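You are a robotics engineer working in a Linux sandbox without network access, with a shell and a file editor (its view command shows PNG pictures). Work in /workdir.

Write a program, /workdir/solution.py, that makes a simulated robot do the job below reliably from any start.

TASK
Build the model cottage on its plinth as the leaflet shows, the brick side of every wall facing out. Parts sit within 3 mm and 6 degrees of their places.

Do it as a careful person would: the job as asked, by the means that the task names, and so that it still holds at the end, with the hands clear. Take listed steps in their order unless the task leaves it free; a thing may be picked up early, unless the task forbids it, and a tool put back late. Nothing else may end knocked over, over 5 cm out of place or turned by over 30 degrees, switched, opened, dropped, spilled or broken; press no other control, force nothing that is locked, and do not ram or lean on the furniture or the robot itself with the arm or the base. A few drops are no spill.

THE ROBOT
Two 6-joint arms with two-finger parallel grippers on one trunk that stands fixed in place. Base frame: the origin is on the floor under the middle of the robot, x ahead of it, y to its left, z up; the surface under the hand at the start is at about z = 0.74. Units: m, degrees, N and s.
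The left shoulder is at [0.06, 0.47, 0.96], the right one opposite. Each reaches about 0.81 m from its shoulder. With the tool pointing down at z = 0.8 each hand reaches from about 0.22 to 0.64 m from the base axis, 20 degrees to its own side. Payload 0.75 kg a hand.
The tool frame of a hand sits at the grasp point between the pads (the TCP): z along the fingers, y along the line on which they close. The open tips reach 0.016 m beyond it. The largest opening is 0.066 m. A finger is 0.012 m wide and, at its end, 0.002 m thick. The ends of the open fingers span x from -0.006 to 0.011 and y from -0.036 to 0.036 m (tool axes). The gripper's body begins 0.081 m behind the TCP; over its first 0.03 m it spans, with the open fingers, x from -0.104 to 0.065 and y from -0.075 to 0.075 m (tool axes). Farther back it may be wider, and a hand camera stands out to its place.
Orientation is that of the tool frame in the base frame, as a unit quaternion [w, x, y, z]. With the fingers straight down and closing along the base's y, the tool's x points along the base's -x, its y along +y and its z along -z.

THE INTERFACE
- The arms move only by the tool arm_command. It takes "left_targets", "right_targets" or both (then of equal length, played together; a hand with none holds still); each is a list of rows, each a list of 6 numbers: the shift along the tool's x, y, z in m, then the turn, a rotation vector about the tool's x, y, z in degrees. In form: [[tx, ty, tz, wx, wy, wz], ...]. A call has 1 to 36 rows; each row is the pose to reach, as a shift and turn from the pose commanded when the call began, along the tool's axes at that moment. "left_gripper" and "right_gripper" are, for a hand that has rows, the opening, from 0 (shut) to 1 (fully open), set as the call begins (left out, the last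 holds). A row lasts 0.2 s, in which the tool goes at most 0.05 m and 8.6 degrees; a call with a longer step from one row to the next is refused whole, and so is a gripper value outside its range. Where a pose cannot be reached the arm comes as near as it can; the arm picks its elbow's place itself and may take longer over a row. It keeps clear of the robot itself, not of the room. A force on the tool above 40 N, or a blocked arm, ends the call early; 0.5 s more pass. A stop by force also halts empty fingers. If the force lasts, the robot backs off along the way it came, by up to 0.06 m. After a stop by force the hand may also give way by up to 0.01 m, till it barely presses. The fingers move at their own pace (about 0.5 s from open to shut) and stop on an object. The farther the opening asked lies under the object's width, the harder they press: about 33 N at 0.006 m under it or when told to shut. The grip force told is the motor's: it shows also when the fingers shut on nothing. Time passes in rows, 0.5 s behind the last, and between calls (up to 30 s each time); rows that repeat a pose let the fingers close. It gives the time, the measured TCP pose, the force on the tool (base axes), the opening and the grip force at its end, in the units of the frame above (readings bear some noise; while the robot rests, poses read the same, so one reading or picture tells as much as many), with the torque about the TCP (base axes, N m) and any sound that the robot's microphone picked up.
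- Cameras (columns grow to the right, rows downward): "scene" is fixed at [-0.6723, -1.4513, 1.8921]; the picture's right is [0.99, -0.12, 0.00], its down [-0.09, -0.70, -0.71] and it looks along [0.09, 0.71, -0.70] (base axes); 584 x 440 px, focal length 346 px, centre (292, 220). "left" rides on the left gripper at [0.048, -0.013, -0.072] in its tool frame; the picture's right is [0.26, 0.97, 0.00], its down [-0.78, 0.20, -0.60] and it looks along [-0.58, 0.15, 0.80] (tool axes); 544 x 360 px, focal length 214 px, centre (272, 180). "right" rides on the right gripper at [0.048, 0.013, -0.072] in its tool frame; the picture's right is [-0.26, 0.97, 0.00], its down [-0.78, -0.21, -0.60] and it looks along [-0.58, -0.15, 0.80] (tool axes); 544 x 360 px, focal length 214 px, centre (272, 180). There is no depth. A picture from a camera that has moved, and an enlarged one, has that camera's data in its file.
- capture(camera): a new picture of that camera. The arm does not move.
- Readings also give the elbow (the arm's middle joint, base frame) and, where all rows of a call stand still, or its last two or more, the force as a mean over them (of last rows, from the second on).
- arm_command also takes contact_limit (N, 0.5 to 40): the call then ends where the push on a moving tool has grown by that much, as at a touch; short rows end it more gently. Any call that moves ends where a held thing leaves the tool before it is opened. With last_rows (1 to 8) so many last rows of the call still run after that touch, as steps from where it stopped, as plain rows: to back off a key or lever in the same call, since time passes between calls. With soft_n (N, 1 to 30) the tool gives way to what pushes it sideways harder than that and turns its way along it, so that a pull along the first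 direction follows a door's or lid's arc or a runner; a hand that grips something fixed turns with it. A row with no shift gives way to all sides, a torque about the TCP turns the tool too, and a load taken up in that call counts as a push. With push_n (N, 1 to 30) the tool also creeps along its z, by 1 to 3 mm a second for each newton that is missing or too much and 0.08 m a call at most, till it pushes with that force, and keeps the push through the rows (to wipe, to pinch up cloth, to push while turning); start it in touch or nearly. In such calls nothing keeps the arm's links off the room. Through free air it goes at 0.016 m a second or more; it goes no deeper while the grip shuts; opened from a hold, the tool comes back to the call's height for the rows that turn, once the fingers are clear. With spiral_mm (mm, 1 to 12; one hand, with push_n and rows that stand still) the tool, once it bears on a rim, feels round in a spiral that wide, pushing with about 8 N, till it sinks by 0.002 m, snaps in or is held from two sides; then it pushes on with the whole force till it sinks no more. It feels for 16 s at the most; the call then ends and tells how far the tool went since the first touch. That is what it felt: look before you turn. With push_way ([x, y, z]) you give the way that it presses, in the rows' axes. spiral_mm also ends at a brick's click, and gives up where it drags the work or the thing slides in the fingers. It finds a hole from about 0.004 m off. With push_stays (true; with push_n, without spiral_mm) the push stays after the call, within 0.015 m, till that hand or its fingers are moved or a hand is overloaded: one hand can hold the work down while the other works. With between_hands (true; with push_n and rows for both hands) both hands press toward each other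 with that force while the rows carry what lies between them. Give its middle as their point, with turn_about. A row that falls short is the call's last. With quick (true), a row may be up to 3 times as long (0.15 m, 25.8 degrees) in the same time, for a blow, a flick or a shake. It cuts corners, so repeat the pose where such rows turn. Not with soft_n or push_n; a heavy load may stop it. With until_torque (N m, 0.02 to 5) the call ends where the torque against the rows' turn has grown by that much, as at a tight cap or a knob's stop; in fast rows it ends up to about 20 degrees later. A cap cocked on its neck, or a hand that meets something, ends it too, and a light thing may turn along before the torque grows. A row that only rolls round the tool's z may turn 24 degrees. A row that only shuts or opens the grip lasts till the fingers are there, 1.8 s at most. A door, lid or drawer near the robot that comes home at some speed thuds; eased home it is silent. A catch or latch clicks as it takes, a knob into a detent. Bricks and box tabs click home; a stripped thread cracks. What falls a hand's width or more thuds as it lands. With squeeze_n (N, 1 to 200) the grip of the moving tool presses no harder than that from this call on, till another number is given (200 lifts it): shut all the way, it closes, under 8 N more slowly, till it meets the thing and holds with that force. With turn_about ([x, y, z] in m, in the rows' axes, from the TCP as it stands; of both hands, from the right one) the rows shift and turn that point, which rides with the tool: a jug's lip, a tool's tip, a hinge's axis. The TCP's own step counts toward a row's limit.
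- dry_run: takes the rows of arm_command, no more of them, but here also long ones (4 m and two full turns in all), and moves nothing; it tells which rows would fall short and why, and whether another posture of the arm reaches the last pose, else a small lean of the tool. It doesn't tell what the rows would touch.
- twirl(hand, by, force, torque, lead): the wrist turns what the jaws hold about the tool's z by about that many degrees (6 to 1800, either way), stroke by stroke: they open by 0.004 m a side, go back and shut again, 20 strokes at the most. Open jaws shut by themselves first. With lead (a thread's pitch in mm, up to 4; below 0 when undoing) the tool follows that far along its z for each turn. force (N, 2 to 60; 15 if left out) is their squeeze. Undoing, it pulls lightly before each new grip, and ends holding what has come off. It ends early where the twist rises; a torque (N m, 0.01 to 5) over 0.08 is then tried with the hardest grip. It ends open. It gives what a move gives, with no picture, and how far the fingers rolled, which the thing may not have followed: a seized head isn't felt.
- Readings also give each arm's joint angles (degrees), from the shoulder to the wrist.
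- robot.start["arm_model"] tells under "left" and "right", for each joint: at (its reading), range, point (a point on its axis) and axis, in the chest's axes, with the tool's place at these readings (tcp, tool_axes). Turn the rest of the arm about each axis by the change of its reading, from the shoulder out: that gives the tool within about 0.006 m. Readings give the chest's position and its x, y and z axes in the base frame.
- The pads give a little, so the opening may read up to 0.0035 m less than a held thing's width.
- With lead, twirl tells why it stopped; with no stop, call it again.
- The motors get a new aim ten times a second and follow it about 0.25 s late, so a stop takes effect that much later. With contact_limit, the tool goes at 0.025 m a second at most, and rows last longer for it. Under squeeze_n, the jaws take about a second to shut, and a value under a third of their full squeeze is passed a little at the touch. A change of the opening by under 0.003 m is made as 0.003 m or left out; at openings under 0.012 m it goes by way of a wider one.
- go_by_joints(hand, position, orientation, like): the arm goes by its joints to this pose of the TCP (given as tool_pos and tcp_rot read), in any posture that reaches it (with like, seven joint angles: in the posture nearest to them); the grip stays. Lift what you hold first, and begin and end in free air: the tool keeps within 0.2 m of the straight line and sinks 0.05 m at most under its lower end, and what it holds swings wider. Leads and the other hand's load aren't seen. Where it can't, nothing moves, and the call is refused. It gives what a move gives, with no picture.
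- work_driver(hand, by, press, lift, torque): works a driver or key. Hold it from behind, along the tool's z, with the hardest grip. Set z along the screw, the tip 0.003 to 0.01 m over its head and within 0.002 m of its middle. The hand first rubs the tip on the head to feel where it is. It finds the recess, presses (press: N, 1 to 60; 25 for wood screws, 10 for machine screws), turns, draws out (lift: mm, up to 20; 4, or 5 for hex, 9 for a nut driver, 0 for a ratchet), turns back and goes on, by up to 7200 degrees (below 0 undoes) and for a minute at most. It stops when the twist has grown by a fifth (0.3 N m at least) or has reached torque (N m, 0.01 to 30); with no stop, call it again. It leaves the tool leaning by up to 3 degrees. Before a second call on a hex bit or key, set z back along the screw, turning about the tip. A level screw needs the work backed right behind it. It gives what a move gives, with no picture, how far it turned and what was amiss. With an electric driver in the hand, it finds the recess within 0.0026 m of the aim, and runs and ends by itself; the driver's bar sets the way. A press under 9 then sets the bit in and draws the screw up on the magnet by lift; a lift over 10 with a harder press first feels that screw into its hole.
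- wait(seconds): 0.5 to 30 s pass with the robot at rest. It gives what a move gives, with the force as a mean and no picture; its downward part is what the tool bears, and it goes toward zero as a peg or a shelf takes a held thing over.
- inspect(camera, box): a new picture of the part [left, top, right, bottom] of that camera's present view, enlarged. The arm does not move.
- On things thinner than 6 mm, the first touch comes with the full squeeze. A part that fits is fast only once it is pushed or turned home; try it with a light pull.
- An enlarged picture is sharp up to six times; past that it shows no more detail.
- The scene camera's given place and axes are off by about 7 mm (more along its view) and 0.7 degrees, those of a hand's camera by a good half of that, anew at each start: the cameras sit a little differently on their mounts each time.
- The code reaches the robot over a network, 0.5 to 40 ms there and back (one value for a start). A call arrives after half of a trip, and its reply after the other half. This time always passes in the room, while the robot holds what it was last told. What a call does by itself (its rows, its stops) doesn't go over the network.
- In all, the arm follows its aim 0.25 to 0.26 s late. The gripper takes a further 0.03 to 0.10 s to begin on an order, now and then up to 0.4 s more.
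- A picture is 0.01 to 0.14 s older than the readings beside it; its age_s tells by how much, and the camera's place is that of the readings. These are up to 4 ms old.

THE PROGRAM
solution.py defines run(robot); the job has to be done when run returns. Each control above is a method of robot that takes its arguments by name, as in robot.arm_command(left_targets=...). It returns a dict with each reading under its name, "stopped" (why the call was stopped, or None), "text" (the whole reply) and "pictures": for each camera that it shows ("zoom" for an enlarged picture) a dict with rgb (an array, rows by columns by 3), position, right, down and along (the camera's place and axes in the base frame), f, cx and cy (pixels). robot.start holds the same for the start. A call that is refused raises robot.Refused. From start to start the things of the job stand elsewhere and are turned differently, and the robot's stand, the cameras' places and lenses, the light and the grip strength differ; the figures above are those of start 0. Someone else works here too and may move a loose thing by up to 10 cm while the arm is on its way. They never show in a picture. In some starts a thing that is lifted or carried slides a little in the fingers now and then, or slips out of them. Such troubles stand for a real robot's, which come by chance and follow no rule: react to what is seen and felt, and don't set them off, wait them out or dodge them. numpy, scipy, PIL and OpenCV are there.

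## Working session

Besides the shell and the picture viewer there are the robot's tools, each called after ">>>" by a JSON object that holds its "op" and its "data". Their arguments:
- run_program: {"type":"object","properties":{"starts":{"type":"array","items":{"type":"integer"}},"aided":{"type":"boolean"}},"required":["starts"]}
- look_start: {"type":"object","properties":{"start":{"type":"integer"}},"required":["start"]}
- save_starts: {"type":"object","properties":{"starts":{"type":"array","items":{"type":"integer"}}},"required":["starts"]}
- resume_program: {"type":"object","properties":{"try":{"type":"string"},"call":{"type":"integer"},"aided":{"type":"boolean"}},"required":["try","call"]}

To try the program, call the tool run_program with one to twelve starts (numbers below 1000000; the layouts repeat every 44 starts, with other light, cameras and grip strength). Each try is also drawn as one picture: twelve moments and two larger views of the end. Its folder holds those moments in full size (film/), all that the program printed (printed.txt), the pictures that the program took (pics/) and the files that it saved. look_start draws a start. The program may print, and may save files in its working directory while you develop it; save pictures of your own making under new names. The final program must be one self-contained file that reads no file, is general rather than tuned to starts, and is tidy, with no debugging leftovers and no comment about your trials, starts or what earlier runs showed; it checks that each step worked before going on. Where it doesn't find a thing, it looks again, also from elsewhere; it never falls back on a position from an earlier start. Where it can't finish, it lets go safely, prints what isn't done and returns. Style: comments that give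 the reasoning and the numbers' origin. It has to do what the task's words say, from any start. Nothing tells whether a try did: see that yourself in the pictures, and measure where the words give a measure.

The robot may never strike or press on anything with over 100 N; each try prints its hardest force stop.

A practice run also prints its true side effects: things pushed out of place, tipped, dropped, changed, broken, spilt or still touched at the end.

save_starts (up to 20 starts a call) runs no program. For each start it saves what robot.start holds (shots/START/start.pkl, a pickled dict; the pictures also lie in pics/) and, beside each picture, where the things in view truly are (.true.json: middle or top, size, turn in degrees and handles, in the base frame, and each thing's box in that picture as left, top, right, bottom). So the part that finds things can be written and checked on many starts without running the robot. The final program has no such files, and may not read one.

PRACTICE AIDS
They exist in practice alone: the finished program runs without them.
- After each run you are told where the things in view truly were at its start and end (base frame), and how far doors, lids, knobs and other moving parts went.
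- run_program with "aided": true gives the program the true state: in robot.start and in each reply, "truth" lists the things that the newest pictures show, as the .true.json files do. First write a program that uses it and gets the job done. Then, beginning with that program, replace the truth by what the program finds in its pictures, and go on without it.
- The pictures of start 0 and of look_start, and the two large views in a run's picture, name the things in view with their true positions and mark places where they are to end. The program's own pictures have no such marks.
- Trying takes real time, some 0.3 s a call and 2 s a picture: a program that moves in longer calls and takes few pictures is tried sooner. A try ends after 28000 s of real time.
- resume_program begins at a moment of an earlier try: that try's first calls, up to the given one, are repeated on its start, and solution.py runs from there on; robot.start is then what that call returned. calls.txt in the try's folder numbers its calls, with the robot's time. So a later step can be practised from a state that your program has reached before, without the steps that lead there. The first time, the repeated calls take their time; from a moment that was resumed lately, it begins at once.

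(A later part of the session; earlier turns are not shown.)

```bash
cd /workdir/src; cat f_arm.py g_plinth.py h_room.py
```

```text
from c_robot import *  # DEV
from d_fit import *  # DEV
from e_kinematics import *  # DEV
from devlog import *  # DEV

# A joint sags in step with the lever of the weight that it bears (per metre), and stops short of its
# aim by its friction, which at the shoulder also grows with that lever. The figures come from moving
# the joints to and fro all over the reach; they leave a scatter of 0.5 mm a move.
SAG = np.array([0, 2.46, 1.19, 3.87, 2.51, 0]) * DEG
FRICTION = np.array([0.14, 0.56, 0.52, 0.18, 0.30, 0.18]) * DEG
LOAD_FRICTION = np.array([0, 1.14, 0, 0, 0, 0]) * DEG
SWING = np.array([0.08, 0, 0.12, 0.2, 0.2, 0.7]) * DEG     # each moves a held part by about 0.8 mm
FULL_OPENING = 0.066
PICTURE = np.array([544, 360])


def opening_of(width):
    return int(round(width / MM))


def camera_of(picture):
    U, _, V = np.linalg.svd(np.stack([picture["right"], picture["down"], picture["along"]], 1))
    return pose(picture["position"], U @ V)


class Arm:
    """One arm. `q` and `tool` are its true angles and pose: the readings plus the offsets found.
    `bias` is what the last look showed to be left of the error; it holds near that place only."""

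    def __init__(self, robot, side):
        self.robot, self.side = robot, side
        self.offsets, self.bias = np.zeros(6), np.eye(4)
        self.take(robot.start)
        self.guess_aim()
        picture = robot.start["pictures"][side]
        self.f = picture["f"]
        self.told_mount = self.mount = inv(forward(side, self.reading)) @ camera_of(picture)

    @property
    def q(self):
        return self.reading + self.offsets

    @property
    def tool(self):
        return self.bias @ forward(self.side, self.q)

    def take(self, reply):
        self.reading = read_joints(self.side, reply)
        self.width = reply[self.side + "_width"]
        self.force = np.array(reply[self.side + "_ft_force"])

    def play(self, q):
        """The joints' sag and friction in a posture."""
        tool, axes, points = chain(self.side, q)
        levers = cross(apply(tool, (0, 0, -0.1)) - points, axes)[:, 2]       # of the hand,
        levers[1] += 0.5 * cross(points[2] - points[1], axes[1])[2]         # and of the elbow at half its weight
        return SAG * levers, FRICTION + LOAD_FRICTION * np.abs(levers)

    def guess_aim(self):
        """Rows count from the motors' aim, which is not told: not at the start, nor after a stop."""
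        self.aim, self.free_moves = self.reading - self.play(self.reading)[0], 0

    def aims(self, path, stride):
        """Aims that take the joints through `path`, each leading by its friction the way it turns."""
        here, aims, lead = self.reading, [self.aim], np.zeros(6)
        for goal in np.asarray(path) - self.offsets:
            way = goal - here
            if (lead * way < -0.1 * DEG).any():     # the motors lag, and would cut the corner
                aims += aims[-1:] * 2
            lead = np.sign(way) * (np.abs(way) > 0.05 * DEG)
            distance, angle = apart(*(forward(self.side, here + way * np.arange(k, k + 8)[:, None] / 8)
                                      for k in (0, 1)))
            rows = 8 * max(distance.max() / stride, angle.max() / min(7.5 * DEG, 200 * DEG * stride))
            for share in np.linspace(0, 1, int(rows) + 2):      # the first only takes up the friction
                sag, friction = self.play(here + share * way)
                aim = here + share * way - sag + lead * friction
                if np.abs(aim - aims[-1]).max() > 1e-5:
                    aims.append(aim)
            here = goal
        return aims[1:] or aims

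    def send(self, aims, **options):
        """Plays aims in calls of 36 rows; returns why the arm was stopped, if it was."""
        for first in range(0, len(aims), 36):
            batch = aims[first:first + 36]
            local = inv(forward(self.side, self.aim)) @ forward(self.side, np.array(batch))
            rows = np.c_[local[:, :3, 3], rotvec(local[:, :3, :3]) / DEG]
            reply = self.robot.arm_command(**{self.side + "_targets": rows.tolist()}, **options)
            self.take(reply)
            self.aim = batch[-1]
            if reply["stopped"]:
                self.guess_aim()
                return reply["stopped"]
        return None

    def follow(self, path, stride=0.03, touching=False, **options):
        """Goes through the true joint angles of `path`, `stride` metres a row at most. In free air,
        what the turning joints leave undone tells how far the aim is misjudged; that is averaged."""
        turning = np.ptp([self.q, *path], axis=0) > 0.2 * DEG
        stopped = self.send(self.aims(path, stride), **options)
        note_move(self, path, touching, stopped)  # DEV
        if not stopped and not touching:
            self.free_moves += 1
            self.aim = self.aim + turning * (self.q - path[-1]) * max(0.3, 1 / self.free_moves)
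        return stopped

    def jiggle(self, goal, size=1.0):
        """Presses on toward a posture with the shoulder while the other joints swing through their
        friction, which otherwise keeps a chamfer from guiding the hand."""
        goal = goal - self.offsets
        sag, friction = self.play(goal)
        leads = hadamard(8)[:, [1, 0, 2, 3, 5, 6]] * (friction + size * SWING)
        return self.send(list(np.repeat(np.r_[leads, [leads.mean(0)]], 2, 0) + goal - sag))

    def grip(self, opening, squeeze=200):
        return self.send([self.aim] * 2, squeeze_n=squeeze,
                         **{self.side + "_gripper": float(np.clip(opening / FULL_OPENING, 0, 1))})

    def picture(self, points=None):
        """A new picture; with `points`, enlarged so that it just holds them (six times at most)."""
        if points is None:
            picture = self.robot.capture(camera=self.side)["pictures"][self.side]
        else:
            local = apply(inv(self.tool @ self.mount), points)
            pixels = np.clip(local[:, :2] / np.maximum(local[:, 2:], 0.02) * self.f + PICTURE / 2, 0, PICTURE)
            size = PICTURE * np.clip((np.ptp(pixels, axis=0) / PICTURE).max() * 1.1, 1 / 6, 1)
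            corner = np.clip((pixels.min(0) + pixels.max(0) - size) / 2, 0, PICTURE - size)
            box = [int(round(v)) for v in np.r_[corner, corner + size]]
            picture = self.robot.inspect(camera=self.side, box=box)["pictures"]["zoom"]
        # The arm creeps at rest; the picture tells where it is now.
        now = change_to(forward(self.side, self.reading), camera_of(picture) @ inv(self.told_mount))
        J = joint_jacobian(self.side, self.reading) / spread(0.01, 0.1)[:, None]
        self.reading = self.reading + np.linalg.solve(J.T @ J + np.eye(6) / (0.1 * DEG) ** 2,
                                                      J.T @ (now / spread(0.01, 0.1)))
        return View(picture, self.side, forward(self.side, self.q), self.mount, hand_shape(self.side, opening_of(self.width)))


def calibrate(arms, sightings, plinth):
    """Finds the joints' offsets, the cameras' mounts and the plinth's place that explain all
    sightings: (side, readings, plinth in the camera's axes, covariance). Returns the plinth's
    pose and each sighting's misfit in standard deviations."""
    scale = np.r_[np.tile(np.r_[np.full(6, 3 * DEG), spread(0.5, 4)], 2), 0.1, 0.1, 1]
    sides = np.array([SIDES.index(s[0]) for s in sightings])
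    readings, seen = (np.array([s[k] for s in sightings]) for k in (1, 2))
    # Offsets and mounts explain the hand's pose to about 0.2 degree and 0.6 mm.
    whiten = np.array([np.linalg.inv(np.linalg.cholesky(s[3] + np.diag(spread(0.2, 0.6) ** 2))) for s in sightings])

    def unpack(x):
        x = x * scale
        found = [(x[12 * i:12 * i + 6], nudged(arms[side].told_mount, x[12 * i + 6:12 * i + 12]))
                 for i, side in enumerate(SIDES)]
        return found, upright(plinth[0, 3] + x[24], plinth[1, 3] + x[25], plinth[2, 3], yaw_of(plinth) + x[26])

    def misfit(x):
        found, place = unpack(x)
        cameras = np.zeros_like(seen)
        for i, (offsets, mount) in enumerate(found):
            cameras[sides == i] = forward(SIDES[i], readings[sides == i] + offsets) @ mount
        return np.r_[(whiten @ change_to(place, cameras @ seen)[:, :, None]).ravel(), x]

    rough = least_squares(misfit, np.zeros(27), max_nfev=6)
    result = least_squares(misfit, rough.x, loss="soft_l1", f_scale=2.0, max_nfev=15)
    found, place = unpack(result.x)
    for side, (offsets, mount) in zip(SIDES, found):
        arms[side].offsets, arms[side].mount = offsets, mount
    return place, np.sqrt((result.fun[:-27].reshape(-1, 6) ** 2).mean(1))
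from f_arm import *  # DEV
from c_kit import *  # DEV

# ----------------------------------------------------------------------------
# First guesses for the flat things, from top views of the table in 4 mm cells. They are
# correlated in warmth (red against blue) and brightness, which needs no knowledge of the light.
# ----------------------------------------------------------------------------
CELL = 4


def plinth_template():
    """A warm floor and path in cold cobbles, and dark holes."""
    x, y = np.meshgrid(np.arange(-102, 103, CELL), np.arange(-84, 85, CELL))
    hole = within(x, y, HOLES)
    return np.dstack([np.where(within(x, y, [FLOOR]), 1, 0.5 * within(x, y, [PATH])) * ~hole + 0.4 * hole, -0.8 * hole])


def board_template(board):
    """Warm wood with a margin of the cold table; on one board the colder roof."""
    x, y = np.meshgrid(np.arange(-152, 153, CELL), np.arange(-172, 173, CELL))
    roof = within(x, y, [((-106, 66), (-8, 128))]) * (board == "roof board")
    return np.dstack([within(x, y, [((-125, 125), (-145, 145))]) - 1.3 * roof, 0 * x])


def matches(views, template, middles, yaws, brightness):
    """The best pose for each middle of a search field 0.8 m wide and each yaw, best first."""
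    template, n, pictures, found = template.astype(np.float32), 200, [], []
    for view in views:
        picture = np.dstack([view.log[..., 0] - view.log[..., 2], brightness * view.log.mean(2)])
        pictures.append((picture - picture[view.open].mean(0)) * view.open[..., None])
    cells = np.dstack([*np.meshgrid(*[np.arange(n) - n / 2] * 2), np.zeros((n, n))]) * CELL * MM
    for middle, yaw in itertools.product(middles, yaws):
        T, scores = upright(*middle, yaw), 0
        for view, picture in zip(views, pictures):
            pixels = view.project(view.tool @ view.mount, apply(T, cells))[0].astype(np.float32)
            top = cv2.remap(picture, pixels, None, cv2.INTER_LINEAR) + RANDOM.normal(0, 0.03, (n, n, 2)).astype(np.float32)
            scores = scores + cv2.matchTemplate(top, template, cv2.TM_CCOEFF_NORMED)
        _, score, _, at = cv2.minMaxLoc(scores)
        found.append((score, T @ upright(*(np.array(at) + (np.array(template.shape[1::-1]) - 1 - n) / 2) * CELL * MM, 0)))
    return [T for _, T in sorted(found, key=lambda f: -f[0])]


def plinth_guesses(view):
    """An uncalibrated camera may be 6 degrees off, which makes the plinth look a tenth larger or smaller."""
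    middles = [(0.47, 0, PLINTH_TOP + z) for z in (-0.03, 0, 0.03)]
    return matches([view], plinth_template(), middles, np.arange(0, 360, 6) * DEG, 0.5)[:6]


def sight_plinth(view, guess, slack):
    """Fits the plinth to one picture, first without the cobbles, whose pattern repeats."""
    fit = Fit([view], {view.frame: view.tool, "plinth": guess}, {"plinth": (None, guess, slack)},
              {"plinth": SHAPES["plinth"]}, ["plinth"], 600)
    return fit.settle((10, 7, 5, 3, 2), fine=False).settle((2.5, 1.5, 1.5))
from f_arm import *  # DEV

# ----------------------------------------------------------------------------
# Moving about without touching anything
# ----------------------------------------------------------------------------
OTHER = dict(zip(SIDES, SIDES[::-1]))
DOWN = np.diag([-1.0, 1, -1])
# The joints' ranges less a margin. The elbow stays bent by 15 degrees, as a stretched arm
# is hard to steer, and the wrist by 18, as its two roll joints would line up.
LOWEST = np.array([-110, -60, 26, -168, 18, -168]) * DEG
HIGHEST = np.array([110, 66, 150, 168, 121, 168]) * DEG
EFFORT = np.array([1.5, 1.5, 1.2, 0.6, 0.6, 0.35])      # how much a joint's turning counts in a way's length
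HOME = {side: inverse(side, pose((0.24, y, 1.10), DOWN)) for side, y in zip(SIDES, (0.56, -0.56))}


class Trouble(Exception):
    """A step did not work; the message says what was seen or felt."""


def allowed(Q):
    """Within the ranges; the bulky side of the hand must not fold back against the forearm."""
    folded = Q[..., 4] + 22 * DEG * np.maximum(0, -np.cos(Q[..., 5])) > HIGHEST[4]
    return ((Q > LOWEST) & (Q < HIGHEST)).all(-1) & ~folded


def strain(Q):
    """A cost for postures near full stretch, a straight wrist or the ends of the ranges."""
    room = np.minimum(Q - LOWEST, HIGHEST - Q) / (np.array([10, 10, 22, 60, 20, 20]) * DEG)
    return (np.clip(1 - room, 0, 1) ** 2).sum(-1)


class Room:
    """The arms, and the things as far as they are known."""

    def __init__(self, robot):
        self.robot = robot
        self.arms = {side: Arm(robot, side) for side in SIDES}
        self.shapes = {"surroundings": SURROUNDINGS}
        self.places = {"surroundings": np.eye(4)}       # things at rest
        self.bases = {}                                 # name -> the board or plinth that it rests on
        self.built = {}                                 # name -> its place on the plinth
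        self.lost = {}                                  # name -> where it was last
        self.held = {}                                  # side -> (name, pose in the tool)
        self.widths = {}                                # side -> the width of that between the pads

    def holder(self, name):
        return next((side for side in self.held if self.held[side][0] == name), None)

    def pose_of(self, name):
        side = self.holder(name)
        return self.arms[side].tool @ self.held[side][1] if side else self.places[name]

    def links(self, side, Q, width):
        """An arm's bodies at many postures: [(name, shape, poses)]."""
        tool, axes, points = chain(side, Q)
        y, z = axes[..., 2, :], axes[..., 3, :]
        return [(side, hand_shape(side, opening_of(width)), tool),
                (side + " forearm", FOREARM_SHAPE, pose(points[..., 2, :], np.stack([cross(y, z), y, z], -1)))]

    def bodies(self, sides=SIDES, without=()):
        """All that is there now, with the given arms and their loads: [(name, shape, pose)]."""
        found = [(name, self.shapes[name], T) for name, T in self.places.items()]
        for side in sides:
            arm = self.arms[side]
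            found += [(name, shape, arm.bias @ T) for name, shape, T in self.links(side, arm.q, arm.width)]
            if side in self.held:
                name, grasp = self.held[side]
                found.append((name, self.shapes[name], arm.tool @ grasp))
        return [body for body in found if body[0] not in without]

    def gaps(self, side, Q, others, width=None, load=None, cap=0.025):
        """How clear an arm, with a load (shape, pose in the tool), stays of other bodies."""
        moving = self.links(side, Q, self.arms[side].width if width is None else width)
        if load:
            moving.append((None, load[0], moving[0][2] @ load[1]))
        return clearance(solids_of(moving), solids_of(others), cap)

    def load(self, side):
        if side in self.held:
            return self.shapes[self.held[side][0]], self.held[side][1]
        return None

    def route(self, side, goal, margin):
        """Via points from here to a posture, or None: the shortest way through a net of likely
        postures, whose links are checked only when a way uses them."""
        start, others, load = self.arms[side].q, self.bodies([OTHER[side]]), self.load(side)
        ends = np.array([start, goal])
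        tools, end_gaps = forward(side, ends), np.maximum(self.gaps(side, ends, others, load=load), 0)
        nodes = [ends, [HOME[side]]]
        for d in (0.04, 0.09, 0.16):
            nodes += [inverse(side, shifted(tools, EZ * d)), inverse(side, tools @ pose(-EZ * d)),
                      ends - np.array([0, 2.2 * d, 0, 0, 0, 0]), ends + np.array([0, -4 * d, 2.5 * d, 0, 0, 0])]
        nodes = np.concatenate(nodes)
        likely = nodes[np.isfinite(nodes).all(1)]
        a, b = likely[RANDOM.integers(len(likely), size=(2, 70))]
        nodes = np.r_[likely, a + (b - a) * RANDOM.random((70, 6)) + RANDOM.normal(size=(70, 6)) * 6 * DEG]

        def clear(Q):
            # Close to the ends the way need not be clearer than they are.
            away = np.linalg.norm(forward(side, Q)[:, None, :3, 3] - tools[:, :3, 3], axis=2)
            need = np.minimum(margin, (end_gaps - 1.5 * MM + 0.15 * away).min(1))
            return (self.gaps(side, Q, others, load=load, cap=margin) >= need) | (need < 0)

        nodes = nodes[(np.arange(len(nodes)) < 2) | allowed(nodes) & clear(nodes)]
        costs = np.linalg.norm((nodes[:, None] - nodes) * EFFORT, axis=2) + 0.2
        checked = set()
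        for _ in range(200):
            total, previous = dijkstra(costs, indices=0, return_predecessors=True)
            if not np.isfinite(total[1]):
                break
            way = [1]
            while way[0]:
                way.insert(0, previous[way[0]])
            for i, k in set(zip(way, way[1:])) - checked:
                share = np.linspace(0, 1, int(costs[i, k] / 0.025))[:, None]     # about every centimetre
                if not clear(nodes[i] + share * (nodes[k] - nodes[i])).all():
                    costs[i, k] = costs[k, i] = 0
                    break
                checked.add((i, k))
            else:
                return nodes[way[1:]]
        return None

    def go(self, side, goal):
        """Brings an arm to a posture, sending the other one home if it is in the way."""
        other = OTHER[side]
        if not (self.visit(side, goal) or self.visit(other, HOME[other]) and self.visit(side, goal)
                or self.visit(side, goal, margin=0.007)):
            raise Trouble(f"no free way for the {side} arm")

    def visit(self, side, posture, margin=0.016):
        """Brings an arm to a posture if the way is free as things stand, and tells whether it was."""
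        if np.abs(self.arms[side].q - posture).max() < 0.01:
            return True
        way = self.route(side, posture, margin)
        if way is not None:
            self.arms[side].bias = np.eye(4)
            self.follow(side, way)
        return way is not None

    def follow(self, side, path, stride=None, **options):
        stopped = self.arms[side].follow(path, stride or (0.025 if side in self.held else 0.04), **options)
        self.check_load(side)
        if stopped:
            raise Trouble(f"the {side} arm was stopped: {stopped}")

    def line(self, side, goals):
        """The postures along straight ways of the tool from pose to pose."""
        corners, way = inv(self.arms[side].bias) @ [self.arms[side].tool, *goals], []
        for a, b in zip(corners, corners[1:]):
            distance, angle = apart(a, b)
            n = int(max(distance / 0.03, angle / (8 * DEG))) + 1
            way.extend(nudged(a, change_to(a, b) * np.arange(1, n + 1)[:, None] / n))
        path = inverse(side, np.array(way))
        if not ((path > LOWEST - 9 * DEG) & (path < HIGHEST + 4 * DEG)).all():
            raise Trouble(f"a straight move is out of the {side} arm's reach")
        return path

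    def slide(self, side, *goals, stride=0.012, touching=False):
        self.follow(side, self.line(side, goals), stride, touching=touching)

    def feel(self, side, *goals, stride=0.005):
        """A slow straight move that may end on something. Friction alone changes the force reading by up to 15 N."""
        stopped = self.arms[side].follow(self.line(side, goals), stride, touching=True, contact_limit=20)
        self.check_load(side)
        return stopped

    def check_load(self, side):
        """The pads give, so the opening reads up to 3.5 mm less than the width of what is held."""
        if side in self.held:
            name, width = self.held[side][0], self.arms[side].width
            if not -3.6 * MM < width - self.widths[side] < 1.5 * MM:
                raise Trouble(f"the {side} hand's opening reads {width / MM:.1f} mm, which is not the {name}")

    def viewpoints(self, side, points, distance, others, elevation=(25, 90), count=250, margin=0.02):
        """Free postures that aim the camera at points, their cameras, and which points each one sees."""
        arm, n = self.arms[side], 30 * count
        bearing, roll = RANDOM.uniform(-np.pi, np.pi, (2, n))
        R = about(2, bearing) @ about(1, np.pi / 2 + RANDOM.uniform(*elevation, n) * DEG) @ about(2, roll)
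        # The fingers leave the picture free from the tool's z axis to 25 degrees beside it.
        turn = R @ about(1, 12 * DEG)
        eyes = (points.min(0) + points.max(0)) / 2 - RANDOM.uniform(*distance, (n, 1)) * R[:, :, 2]
        Q = inverse(side, pose(eyes - turn @ arm.mount[:3, 3], turn))
        Q = Q[allowed(Q) & (np.abs(Q[:, 3]) < 100 * DEG)][:2 * count]
        Q = Q[self.gaps(side, Q, others, load=self.load(side), cap=margin) >= margin][:count]
        return Q, forward(side, Q) @ arm.mount, self.visible(side, Q, points, real(others))

    def visible(self, side, Q, points, others):
        """For each posture, which of the points are in the picture and not hidden."""
        arm, tools = self.arms[side], forward(side, Q)
        local = (points - tools[:, None, :3, 3]) @ tools[:, :3, :3]
        seen = (local - arm.mount[:3, 3]) @ arm.mount[:3, :3]
        free = (np.abs(seen[..., :2]) * arm.f < seen[..., 2:] * (PICTURE / 2 - 6)).all(2)
        own = [(side, hand_shape(side, opening_of(arm.width)), np.eye(4))]
        own += [("load", *self.load(side))] if side in self.held else []
        free[free] = unhidden(arm.mount[:3, 3], local[free], own, 2 * MM)
        view, point = np.nonzero(free)
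        free[free] = unhidden((tools @ arm.mount)[view, :3, 3], points[point], others, -0.5 * MM)
        return free


def real(bodies):
    """Without the margins that are only kept clear of."""
    return [body for body in bodies if body[0] not in ("surroundings", "outskirts", "unknown")]


def solids_of(bodies):
    return [(solid, T) for _, shape, T in bodies for solid in shape.solids]
```

```bash
cd /workdir/src; cat i_plan.py j_look.py
```

```text
from h_room import *  # DEV

# ----------------------------------------------------------------------------
# Choosing grasps. An arm reaches the far parts only with its hand tilted, and some not
# in any grasp that it could also build them in with; these change hands in the air.
# ----------------------------------------------------------------------------
PAD = np.array([2, 0, 10]) * MM     # where the pads hold a thing: 6 mm short of the tips (tool axes)
BACK = pose((0, 0, -0.05))          # from a grasp to where the fingers are clear of the thing
ROOMY, TIGHT = 18 * MM, 9 * MM      # how much wider than a thing the fingers open
HOVER = 18 * MM                     # a part waits so high over its hole, and is lifted so far out of one


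class Part:
    """A kind of part. width: between the pads; entry: how far it slides into its place; turns: how
    many ways round it fits; contacts: where the pads may hold it, with the cost of each place."""

    def __init__(self, kind, width, entry, turns, closings, contacts, step=15):
        self.shape, self.width, self.entry = SHAPES[kind], width * MM, entry * MM
        self.turns = pose(R=about(2, np.arange(turns) * 2 * np.pi / turns))
        self.closings, self.contacts, self.step = closings, contacts, step

    def grasps(self):
        """Poses of the tool in the part's axes, every `step` degrees round each contact, and their costs."""
        rows = np.array(list(itertools.product(range(len(self.contacts)), self.closings, np.arange(0, 360, self.step))))
        contact = np.array(self.contacts, float)[rows[:, 0].astype(int)]
        R = about(2, rows[:, 1] * DEG) @ about(1, rows[:, 2] * DEG)
        G = pose(contact[:, :3] * MM - R @ PAD, R)
        body = solids_of([(None, self.shape, np.eye(4))])

        def gaps(opening, tools):
            return clearance(solids_of([(None, hand_shape(side, opening_of(opening)), tools) for side in SIDES]), body, 0.01)

        fits = (gaps(self.width + 4 * MM, G) > 0) & (gaps(self.width + ROOMY, G) > 4 * MM) & (gaps(0, G @ BACK) > 8 * MM)
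        return G[fits], contact[fits, 3]


SQUARE, FLAT, ROUND = (0, 90, 180, 270), (0, 180), range(0, 360, 30)
WALL_CONTACTS = [(x, 0, 63, abs(x) / 100) for x in range(-48, 49, 6)] + [(x, 0, 14, 0.5) for x in (-46, 22, 46)]
PARTS = {
    "pier": Part("pier", 23.3, 15, 1, SQUARE, [(0, 0, z, cost) for z, cost in ((61, 0), (48, 0.1), (30, 0.3), (10, 0.5))], 9),
    "doorway wall": Part("doorway wall", 6.5, 72, 1, FLAT, WALL_CONTACTS, 7.5),
    "weathered wall": Part("weathered wall", 6.5, 72, 1, FLAT, WALL_CONTACTS, 7.5),
    "gable": Part("gable", 6.5, 72, 1, FLAT, [(0, 0, 104, 0), (-18, 0, 90, 0.1), (18, 0, 90, 0.1), (-34, 0, 78, 0.3),
                                              (34, 0, 78, 0.3), (-24, 0, 14, 0.5), (24, 0, 14, 0.5)]),
    "door": Part("door", 5.3, 10, 1, FLAT, [(0, 0, 47, 0), (0, 0, 2, 1)], 7.5),
    "stack": Part("stack", 21.5, 16, 4, SQUARE, [(0, 0, z, cost) for z, cost in ((141, 0), (115, 0), (80, 0.2), (30, 0.5))]),
    "lamp post": Part("lamp post", 14.5, 15, 12, ROUND, [(0, 0, 66, 0), (0, 0, 6, 1)]),
    "pot": Part("pot", 17.5, 8, 12, ROUND, [(0, 0, 13, 0)]),
    "roof": Part("roof", 10, 43, 1, FLAT, [(x, 0, 67.5, abs(x) / 40) for x in (-8, -25, -45, -70, 70)])}


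def kind_of(name):
    return next(kind for kind in SHAPES if kind in name)


def posture_costs(room, side, tools, others, width, load=None):
    """The cost of taking an arm through each row of tool poses; infinite where it cannot."""
    Q = inverse(side, tools)
    able = allowed(Q).all(1)
    Q, costs = Q[able], np.full(len(tools), np.inf)
    if len(Q):
        gaps = room.gaps(side, Q.reshape(-1, 6), others, width, load, cap=0.012).reshape(len(Q), -1).min(1)
        costs[able] = np.where(gaps > 1.5 * MM, 2 * strain(Q).max(1) + 3 * (1 - gaps / 0.012) ** 3, np.inf)
    return costs


def approach_costs(room, side, tools, others, width):
    """The costs of bringing the open fingers to tool poses, or away from them, and the openings."""
    way = tools[:, None] @ pose(BACK[:3, 3] * np.array([0, 0.3, 0.65, 1])[:, None])
    costs = np.array([posture_costs(room, side, way, others, width + extra) + penalty
                      for extra, penalty in ((ROOMY, 0), (TIGHT, 0.6))])
    return costs.min(0), width + np.where(costs.argmin(0), TIGHT, ROOMY)


def rise_costs(room, side, tools, others, width, heights):
    """The costs of taking the closed hand straight up or down between two heights over tool poses."""
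    way = np.stack([shifted(tools, EZ * z) for z in np.linspace(*heights, 4)], 1)
    return posture_costs(room, side, way, others, width)


def lift_height(name):
    """Enough to draw a part out of its rack, or a fallen one from behind a rail."""
    return min(PARTS[kind_of(name)].entry, 22 * MM) + HOVER


def pick_costs(room, name):
    """For each arm and grasp."""
    part, others = PARTS[kind_of(name)], room.bodies((), [name])
    tools = room.places[name] @ part.grasps[0]
    return np.array([part.grasps[1] + approach_costs(room, side, tools, others, part.width)[0] +
                     0.5 * rise_costs(room, side, tools, others, part.width, (0, lift_height(name))) for side in SIDES])


def place_costs(room, name, target, side, grasps):
    """For each grasp: the cost of building a part in, the best way round for the part, and how far
    short of its seat it is let go. Between the gables a tilted hand may have no room to see a
    wall all the way down; well into its grooves, that slides home by itself."""
    part, others = PARTS[kind_of(name)], room.bodies((), [name])
    tools = ((target @ part.turns)[:, None] @ grasps).reshape(-1, 4, 4)
    shorts = np.array([0, 8, 16, 24, 32, 40, 48] if part.entry > 0.05 else [0]) * MM
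    costs = []
    for short in shorts:
        # Pushing along the fingers keeps a part from turning in them.
        cost = 1.5 * (1 + tools[:, 2, 2]) + (short > 0) + short / 0.015
        cost += 0.5 * rise_costs(room, side, tools, others, part.width, (short, part.entry + HOVER))
        able = np.isfinite(cost)
        cost[able] += approach_costs(room, side, shifted(tools[able], EZ * short), others, part.width)[0]
        costs.append(cost)
        if cost.min() < 1.5 and len(grasps) > 1:
            break
    costs = np.reshape(costs, (-1, len(grasps)))
    short, turn = np.divmod(costs.argmin(0), len(part.turns))
    return costs.min(0), part.turns[turn], shorts[short]


@functools.lru_cache(maxsize=None)
def meeting_postures(side):
    """Easy postures that put a hand between the shoulders, well over the kit."""
    n = 30000
    Q = inverse(side, pose(RANDOM.uniform((0.28, -0.08, 1.0), (0.44, 0.08, 1.16), (n, 3)),
                           Rotation.from_quat(RANDOM.normal(size=(n, 4))).as_matrix()))
    Q = Q[allowed(Q)]
    return Q[np.argsort(strain(Q))[:3000]]


def meeting(room, name, giver, grasp, take):
    """The giver's posture for handing a thing over, or None."""
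    part, taker, others = PARTS[kind_of(name)], OTHER[giver], room.bodies((), [name])
    Q = meeting_postures(giver)
    tools = {giver: forward(giver, Q)}
    tools[taker] = tools[giver] @ inv(grasp) @ take
    costs = np.zeros(len(Q))
    for side in SIDES:
        for T in (tools[side], tools[side] @ BACK):
            P = inverse(side, T)
            costs += np.where(allowed(P), strain(P) + 0.1 * (P[:, 3] ** 2), np.inf)
    for i in np.argsort(costs)[:min(8, np.isfinite(costs).sum())]:
        postures = {side: inverse(side, np.array([tools[side][i], tools[side][i] @ BACK])) for side in SIDES}
        forearm = {side: room.links(side, postures[side][0], part.width)[1:] for side in SIDES}
        if all(room.gaps(side, postures[side], others + forearm[OTHER[side]], part.width + ROOMY,
                         (part.shape, inv(grasp)) if side == giver else None, cap=0.03).min() >= 0.03 for side in SIDES):
            return Q[i]
    return None


HANDOVER_COST = 5


def handover_costs(giver, grasps, takes, width, besides, limit):
    """The cost for each grasp of the giver and each of the taker, with what the pair costs
    `besides`; infinite where the open hands come within 7 mm. The pairs are tried in the order
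    of their promise, as long as they may beat `limit`, a function of the costs so far."""
    mine, theirs = (hand_shape(side, opening_of(width + TIGHT + 3 * MM)) for side in (giver, OTHER[giver]))
    between = inv(grasps)[:, None] @ takes
    facing, pads = between[..., 2, 2], np.linalg.norm(between[..., :3, :3] @ PAD + between[..., :3, 3] - PAD, axis=2)
    least = np.where((facing < 0.55) & (pads > 0.02), besides + HANDOVER_COST + 0.5 * (facing + 0.4) ** 2, np.inf)
    costs, order = np.full(least.shape, np.inf), cheapest(least, 30000)
    for first in range(0, len(order), 1000):
        pairs = tuple(order[first:first + 1000].T)
        if least[pairs][0] >= limit(costs):
            break
        gaps = clearance(solids_of([(None, theirs, between[pairs])]), solids_of([(None, mine, np.eye(4))]), 0.02)
        costs[pairs] = np.where(gaps > 7 * MM, least[pairs] + 4 * (1 - gaps / 0.02) ** 2, np.inf)
    return costs


def cheapest(costs, count):
    """The indices of the least of some costs, without the infinite ones."""
    order = np.argsort(costs, axis=None)[:min(count, np.isfinite(costs).sum())]
    return order if costs.ndim == 1 else np.transpose(np.unravel_index(order, costs.shape))


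def handover_series(room, name, starts, ends, limit):
    """The cheapest series [(side, grasp)] with up to three changes of hands that costs less than
    `limit`, or None. starts: side -> (grasps, costs); ends: side -> costs of the part's grasps."""
    part, found, limit = PARTS[kind_of(name)], None, min(limit, 50.0)
    grasps = part.grasps[0]
    between = grasps[np.isclose(np.sin(4 * np.arccos(np.clip(grasps[:, 2, 2], -1, 1))), 0)]     # every 45 degrees
    # A front: the hand that has the part, its possible grasps, their costs and the series that lead there.
    fronts = [(side, G, costs, [[(side, grasp)] for grasp in G]) for side, (G, costs) in starts.items()]
    for _ in range(3):
        for giver, G, costs, series in fronts:
            taker = OTHER[giver]
            total = handover_costs(giver, G, grasps, part.width, costs[:, None] + ends[taker],
                                   lambda c: min(limit, np.partition(c, 9, axis=None)[9]))
            for i, k in cheapest(total, 30):
                whole = series[i] + [(taker, grasps[k])]
                if total[i, k] < limit and all(meeting(room, name, side, grasp, take) is not None
                                               for (side, grasp), (_, take) in zip(whole, whole[1:])):
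                    limit, found = total[i, k], whole
        bound, onward = limit - HANDOVER_COST - min(end.min() for end in ends.values()), []
        for giver, G, costs, series in fronts:
            total = handover_costs(giver, G, between, part.width, costs[:, None], lambda c: bound)
            onward.append((OTHER[giver], between, total.min(0),
                           [series[i] + [(OTHER[giver], grasp)] for i, grasp in zip(total.argmin(0), between)]))
        fronts = onward
    return found


def plan(room, names, sites):
    """Which of some like parts goes to the first of their sites, and by what series of grasps."""
    grasps = PARTS[kind_of(names[0])].grasps[0]
    picks = [pick_costs(room, name) for name in names]
    ends = [np.array([place_costs(room, names[0], room.places["plinth"] @ site, side, grasps)[0] for side in SIDES])
            for site in sites]
    # Each site should get a part that needs no change of hands, and the first one a part that can be had now.
    guess = np.array([[min((pick + end).min(), pick.min() + end.min() + HANDOVER_COST + 2, 100 if k == 0 else 30)
                       for k, end in enumerate(ends)] for pick in picks])
    orders = sorted(itertools.permutations(range(len(names))), key=lambda order: guess[order, range(len(order))].sum())
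    for i in dict.fromkeys(order[0] for order in orders):
        direct = picks[i] + ends[0]
        series = handover_series(room, names[i], {side: (grasps, costs) for side, costs in zip(SIDES, picks[i])},
                                 dict(zip(SIDES, ends[0])), direct.min())
        series = series or [(SIDES[arm], grasps[k]) for arm, k in cheapest(direct, 1)]
        if series:
            return names[i], series
    raise Trouble("no arm can both take it and build it in")
from i_plan import *  # DEV
from g_plinth import *  # DEV
from devlog import *  # DEV

# ----------------------------------------------------------------------------
# Measuring known things with the hands' cameras
# ----------------------------------------------------------------------------
BASES = ("plinth", "wall board", "roof board")
BASE_SLACK = spread((0.05, 0.05, 0.4), (1.5, 1.5, 0.2))     # they slide a little when pressed on
REST_SLACK = spread(1, 0.7)                         # of a thing that has been measured and left alone
ROOF_SLACK = spread(1, (2.5, 0.7, 0.7))             # nothing but the loose stack holds it along its ridge
LOOSE_SLACK = spread(2, 2)                          # of a thing about to be measured
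GRIP_SLACK = spread((1.5, 4, 1.5), (2.5, 0.8, 2.5))     # tool axes: the pads fix only what they close on
SEEN = 0.45     # a fit that is right has a support of 0.6 and more, a wrong one mostly under 0.4


def put(room, name, T, base=None):
    room.shapes[name], room.places[name] = SHAPES[kind_of(name)], T
    room.lost.pop(name, None)
    room.bases.pop(name, None)
    if base:
        room.bases[name] = base


def take_away(room, name):
    for known in (room.places, room.bases, room.built):
        known.pop(name, None)


def lose(room, name):
    room.lost[name] = room.pose_of(name)
    room.held.pop(room.holder(name), None)
    take_away(room, name)


def middle_of(room, name):
    return apply(room.pose_of(name), room.shapes[name].middle)


def neighbours(room, point, without=(), reach=0.1, count=3):
    """The parts at rest that are nearest to a point and the boards under them, as landmarks."""
    away = {name: np.linalg.norm(middle_of(room, name) - point) for name in room.places
            if name not in without and any(kind in name for kind in PARTS)}
    near = [name for name in sorted(away, key=away.get)[:count] if away[name] < reach]
    return near + sorted({room.bases[name] for name in [*near, *without] if name in room.bases})


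def measure(room, views, name, slack, landmarks=(), guess=None):
    """Fits a thing, the hands and some landmarks round it to pictures."""
    bodies = real(room.bodies(SIDES if any(view.frame in SIDES for view in views) else ()))
    poses, priors, holder = {n: T for n, _, T in bodies}, {}, room.holder(name)
    if holder:
        priors[holder] = None, forward(holder, room.arms[holder].q), HAND_SLACK
    for view in views:
        priors[view.frame] = None, view.tool, view.slack
        poses.setdefault(view.frame, view.tool)
    for other in landmarks:
        base = room.bases.get(other)
        rest = BASE_SLACK if other in BASES else ROOF_SLACK if other == "roof" else REST_SLACK
        priors[other] = base, inv(poses[base]) @ poses[other] if base else poses[other], rest
    poses[name] = poses[name] if guess is None else guess
    if holder:     # the slack is given in the tool's axes
        turn = np.kron(np.eye(2), (inv(poses[name]) @ poses[holder])[:3, :3])
        slack = np.sqrt(turn ** 2 @ slack ** 2)
    parent = holder or room.bases.get(name)
    priors[name] = parent, inv(poses[parent]) @ poses[name] if parent else poses[name], slack
    return Fit(views, poses, priors, {n: shape for n, shape, _ in bodies}, [name, *landmarks], 250).hunt()


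def adopt(room, fit, name):
    """Takes over what a fit found for a thing, the hands and the bases. What rests on a base goes
    with it; built parts count as being in their places, lest errors add up."""
    for base in set(BASES) & set(fit.priors):
        T, before = fit.poses[base], inv(room.places[base])
        T = upright(T[0, 3], T[1, 3], room.places[base][2, 3], yaw_of(T))
        for other in [base] + [n for n in room.bases if room.bases[n] == base]:
            room.places[other] = T @ before @ room.places[other]
    for side in set(SIDES) & set(fit.priors):
        room.arms[side].bias = fit.poses[side] @ inv(forward(side, room.arms[side].q))
    if room.holder(name):
        room.held[room.holder(name)] = name, inv(fit.poses[room.holder(name)]) @ fit.poses[name]
    elif name not in BASES and name not in room.built:
        room.places[name] = fit.poses[name]


def surround(room, name, by=0.015):
    """The corners of a box round a thing."""
    shape = room.shapes[name]
    return apply(room.pose_of(name), shape.bounds.corners + by * np.sign(shape.bounds.corners - shape.middle))


def recognise(room, views, name, slack, landmarks):
    """The fit of a thing that is about where it is expected, or None."""
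    for factor in (1, 3):
        fit = measure(room, views, name, slack * factor, landmarks)
        support, count = fit.support(name)
        note_fit(room, fit, name)  # DEV
        if support > SEEN and count >= 12:
            return fit
    return None


def look(room, sides, name, slack, landmarks=()):
    """Measures a thing with the cameras as they stand; tells whether it was where it is expected."""
    fit = recognise(room, [room.arms[side].picture(surround(room, name)) for side in sides], name, slack, landmarks)
    if fit:
        adopt(room, fit, name)
    return fit is not None


def skin(room, name, near=None, count=40):
    """Some points just off a thing's faces, all over it or on its third nearest to a point, and their normals."""
    T, patches = room.pose_of(name), room.shapes[name].patches
    if near is not None:
        patches = patches[np.argsort(np.linalg.norm(apply(T, patches[:, :3]) - near, axis=1))[:len(patches) // 3]]
    patches = patches[RANDOM.permutation(len(patches))[:count]]
    return apply(T, patches[:, :3] + 2 * MM * patches[:, 3:6]), patches[:, 3:6] @ T[:3, :3].T


def watch(room, side, groups, others, taken):
    """Brings a camera to where it sees the most of each group (points, normals, weight), and
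    from another side than the cameras `taken`."""
    points, normals = (np.concatenate([group[k] for group in groups]) for k in (0, 1))
    middle = groups[0][0].mean(0)
    Q, cameras, free = room.viewpoints(side, points, (0.19, 0.33), others, (8, 60), margin=0.025)
    sight = cameras[:, None, :3, 3] - points
    shown = free * np.sqrt(np.maximum((unit(sight) * normals).sum(2), 0)) / np.linalg.norm(sight, axis=2)
    score = -0.3 * strain(Q) - 0.05 * np.linalg.norm((Q - room.arms[side].q) * EFFORT, axis=1)
    for part, (_, _, weight) in zip(np.split(shown, np.cumsum([len(g[0]) for g in groups]), 1), groups):
        score += weight * np.log(part.mean(1) + 0.02)
    for eye in taken:
        score += 0.7 * np.log(np.linalg.norm(cross(unit(cameras[:, :3, 3] - middle), unit(eye - middle)), axis=1) + 0.05)
    if not any(room.visit(side, q) for q in Q[np.argsort(-score)[:8]]):
        raise Trouble(f"no place for the {side} hand to watch from")


def observe(room, side, name, slack, anchor, point, way=(), move=True):
    """Measures a part against the anchor that it is to meet at a point, with the camera of the hand
    that handles it and with the other hand's. That one keeps out of the `way` (bodies), and goes on to
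    further places while the views disagree or leave a doubt of over 0.6 mm. Returns the fit or None."""
    own, watcher = room.arms[side], room.arms[OTHER[side]]
    near = neighbours(room, point, [name, anchor], 0.12)
    landmarks = list(dict.fromkeys(["plinth", anchor] + [n for n in near if n in room.built]))
    groups = [(*skin(room, name), 1.0), (*skin(room, anchor, point), 0.7)]
    groups += [(*skin(room, n, count=25), 0.6 / len(landmarks)) for n in landmarks]
    scope = np.r_[surround(room, name), groups[1][0]]
    if name == "roof":
        scope = np.r_[scope, surround(room, "plinth", 0)]
    views, best = [], None
    for _ in range(3):
        if move or views:
            eyes = [(view.tool @ view.mount)[:3, 3] for view in views] or [(own.tool @ own.mount)[:3, 3]]
            views[1:] = [view.kept() for view in views[1:]]
            watch(room, watcher.side, groups, room.bodies([side]) + list(way), eyes)
        views = (views or [own.picture(scope)]) + [watcher.picture(scope)]
        fit = recognise(room, views, name, slack, landmarks)
        if fit:
            best, votes = fit, [fit.support(name, view.frame) for view in views]
            note("   doubt", round(fit.doubt(name, anchor, point) / MM, 2))  # DEV
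            if fit.doubt(name, anchor, point) < 0.6 * MM and all(s > SEEN or n < 25 for s, n in votes):
                break
    if best:
        adopt(room, best, name)
    return best
```

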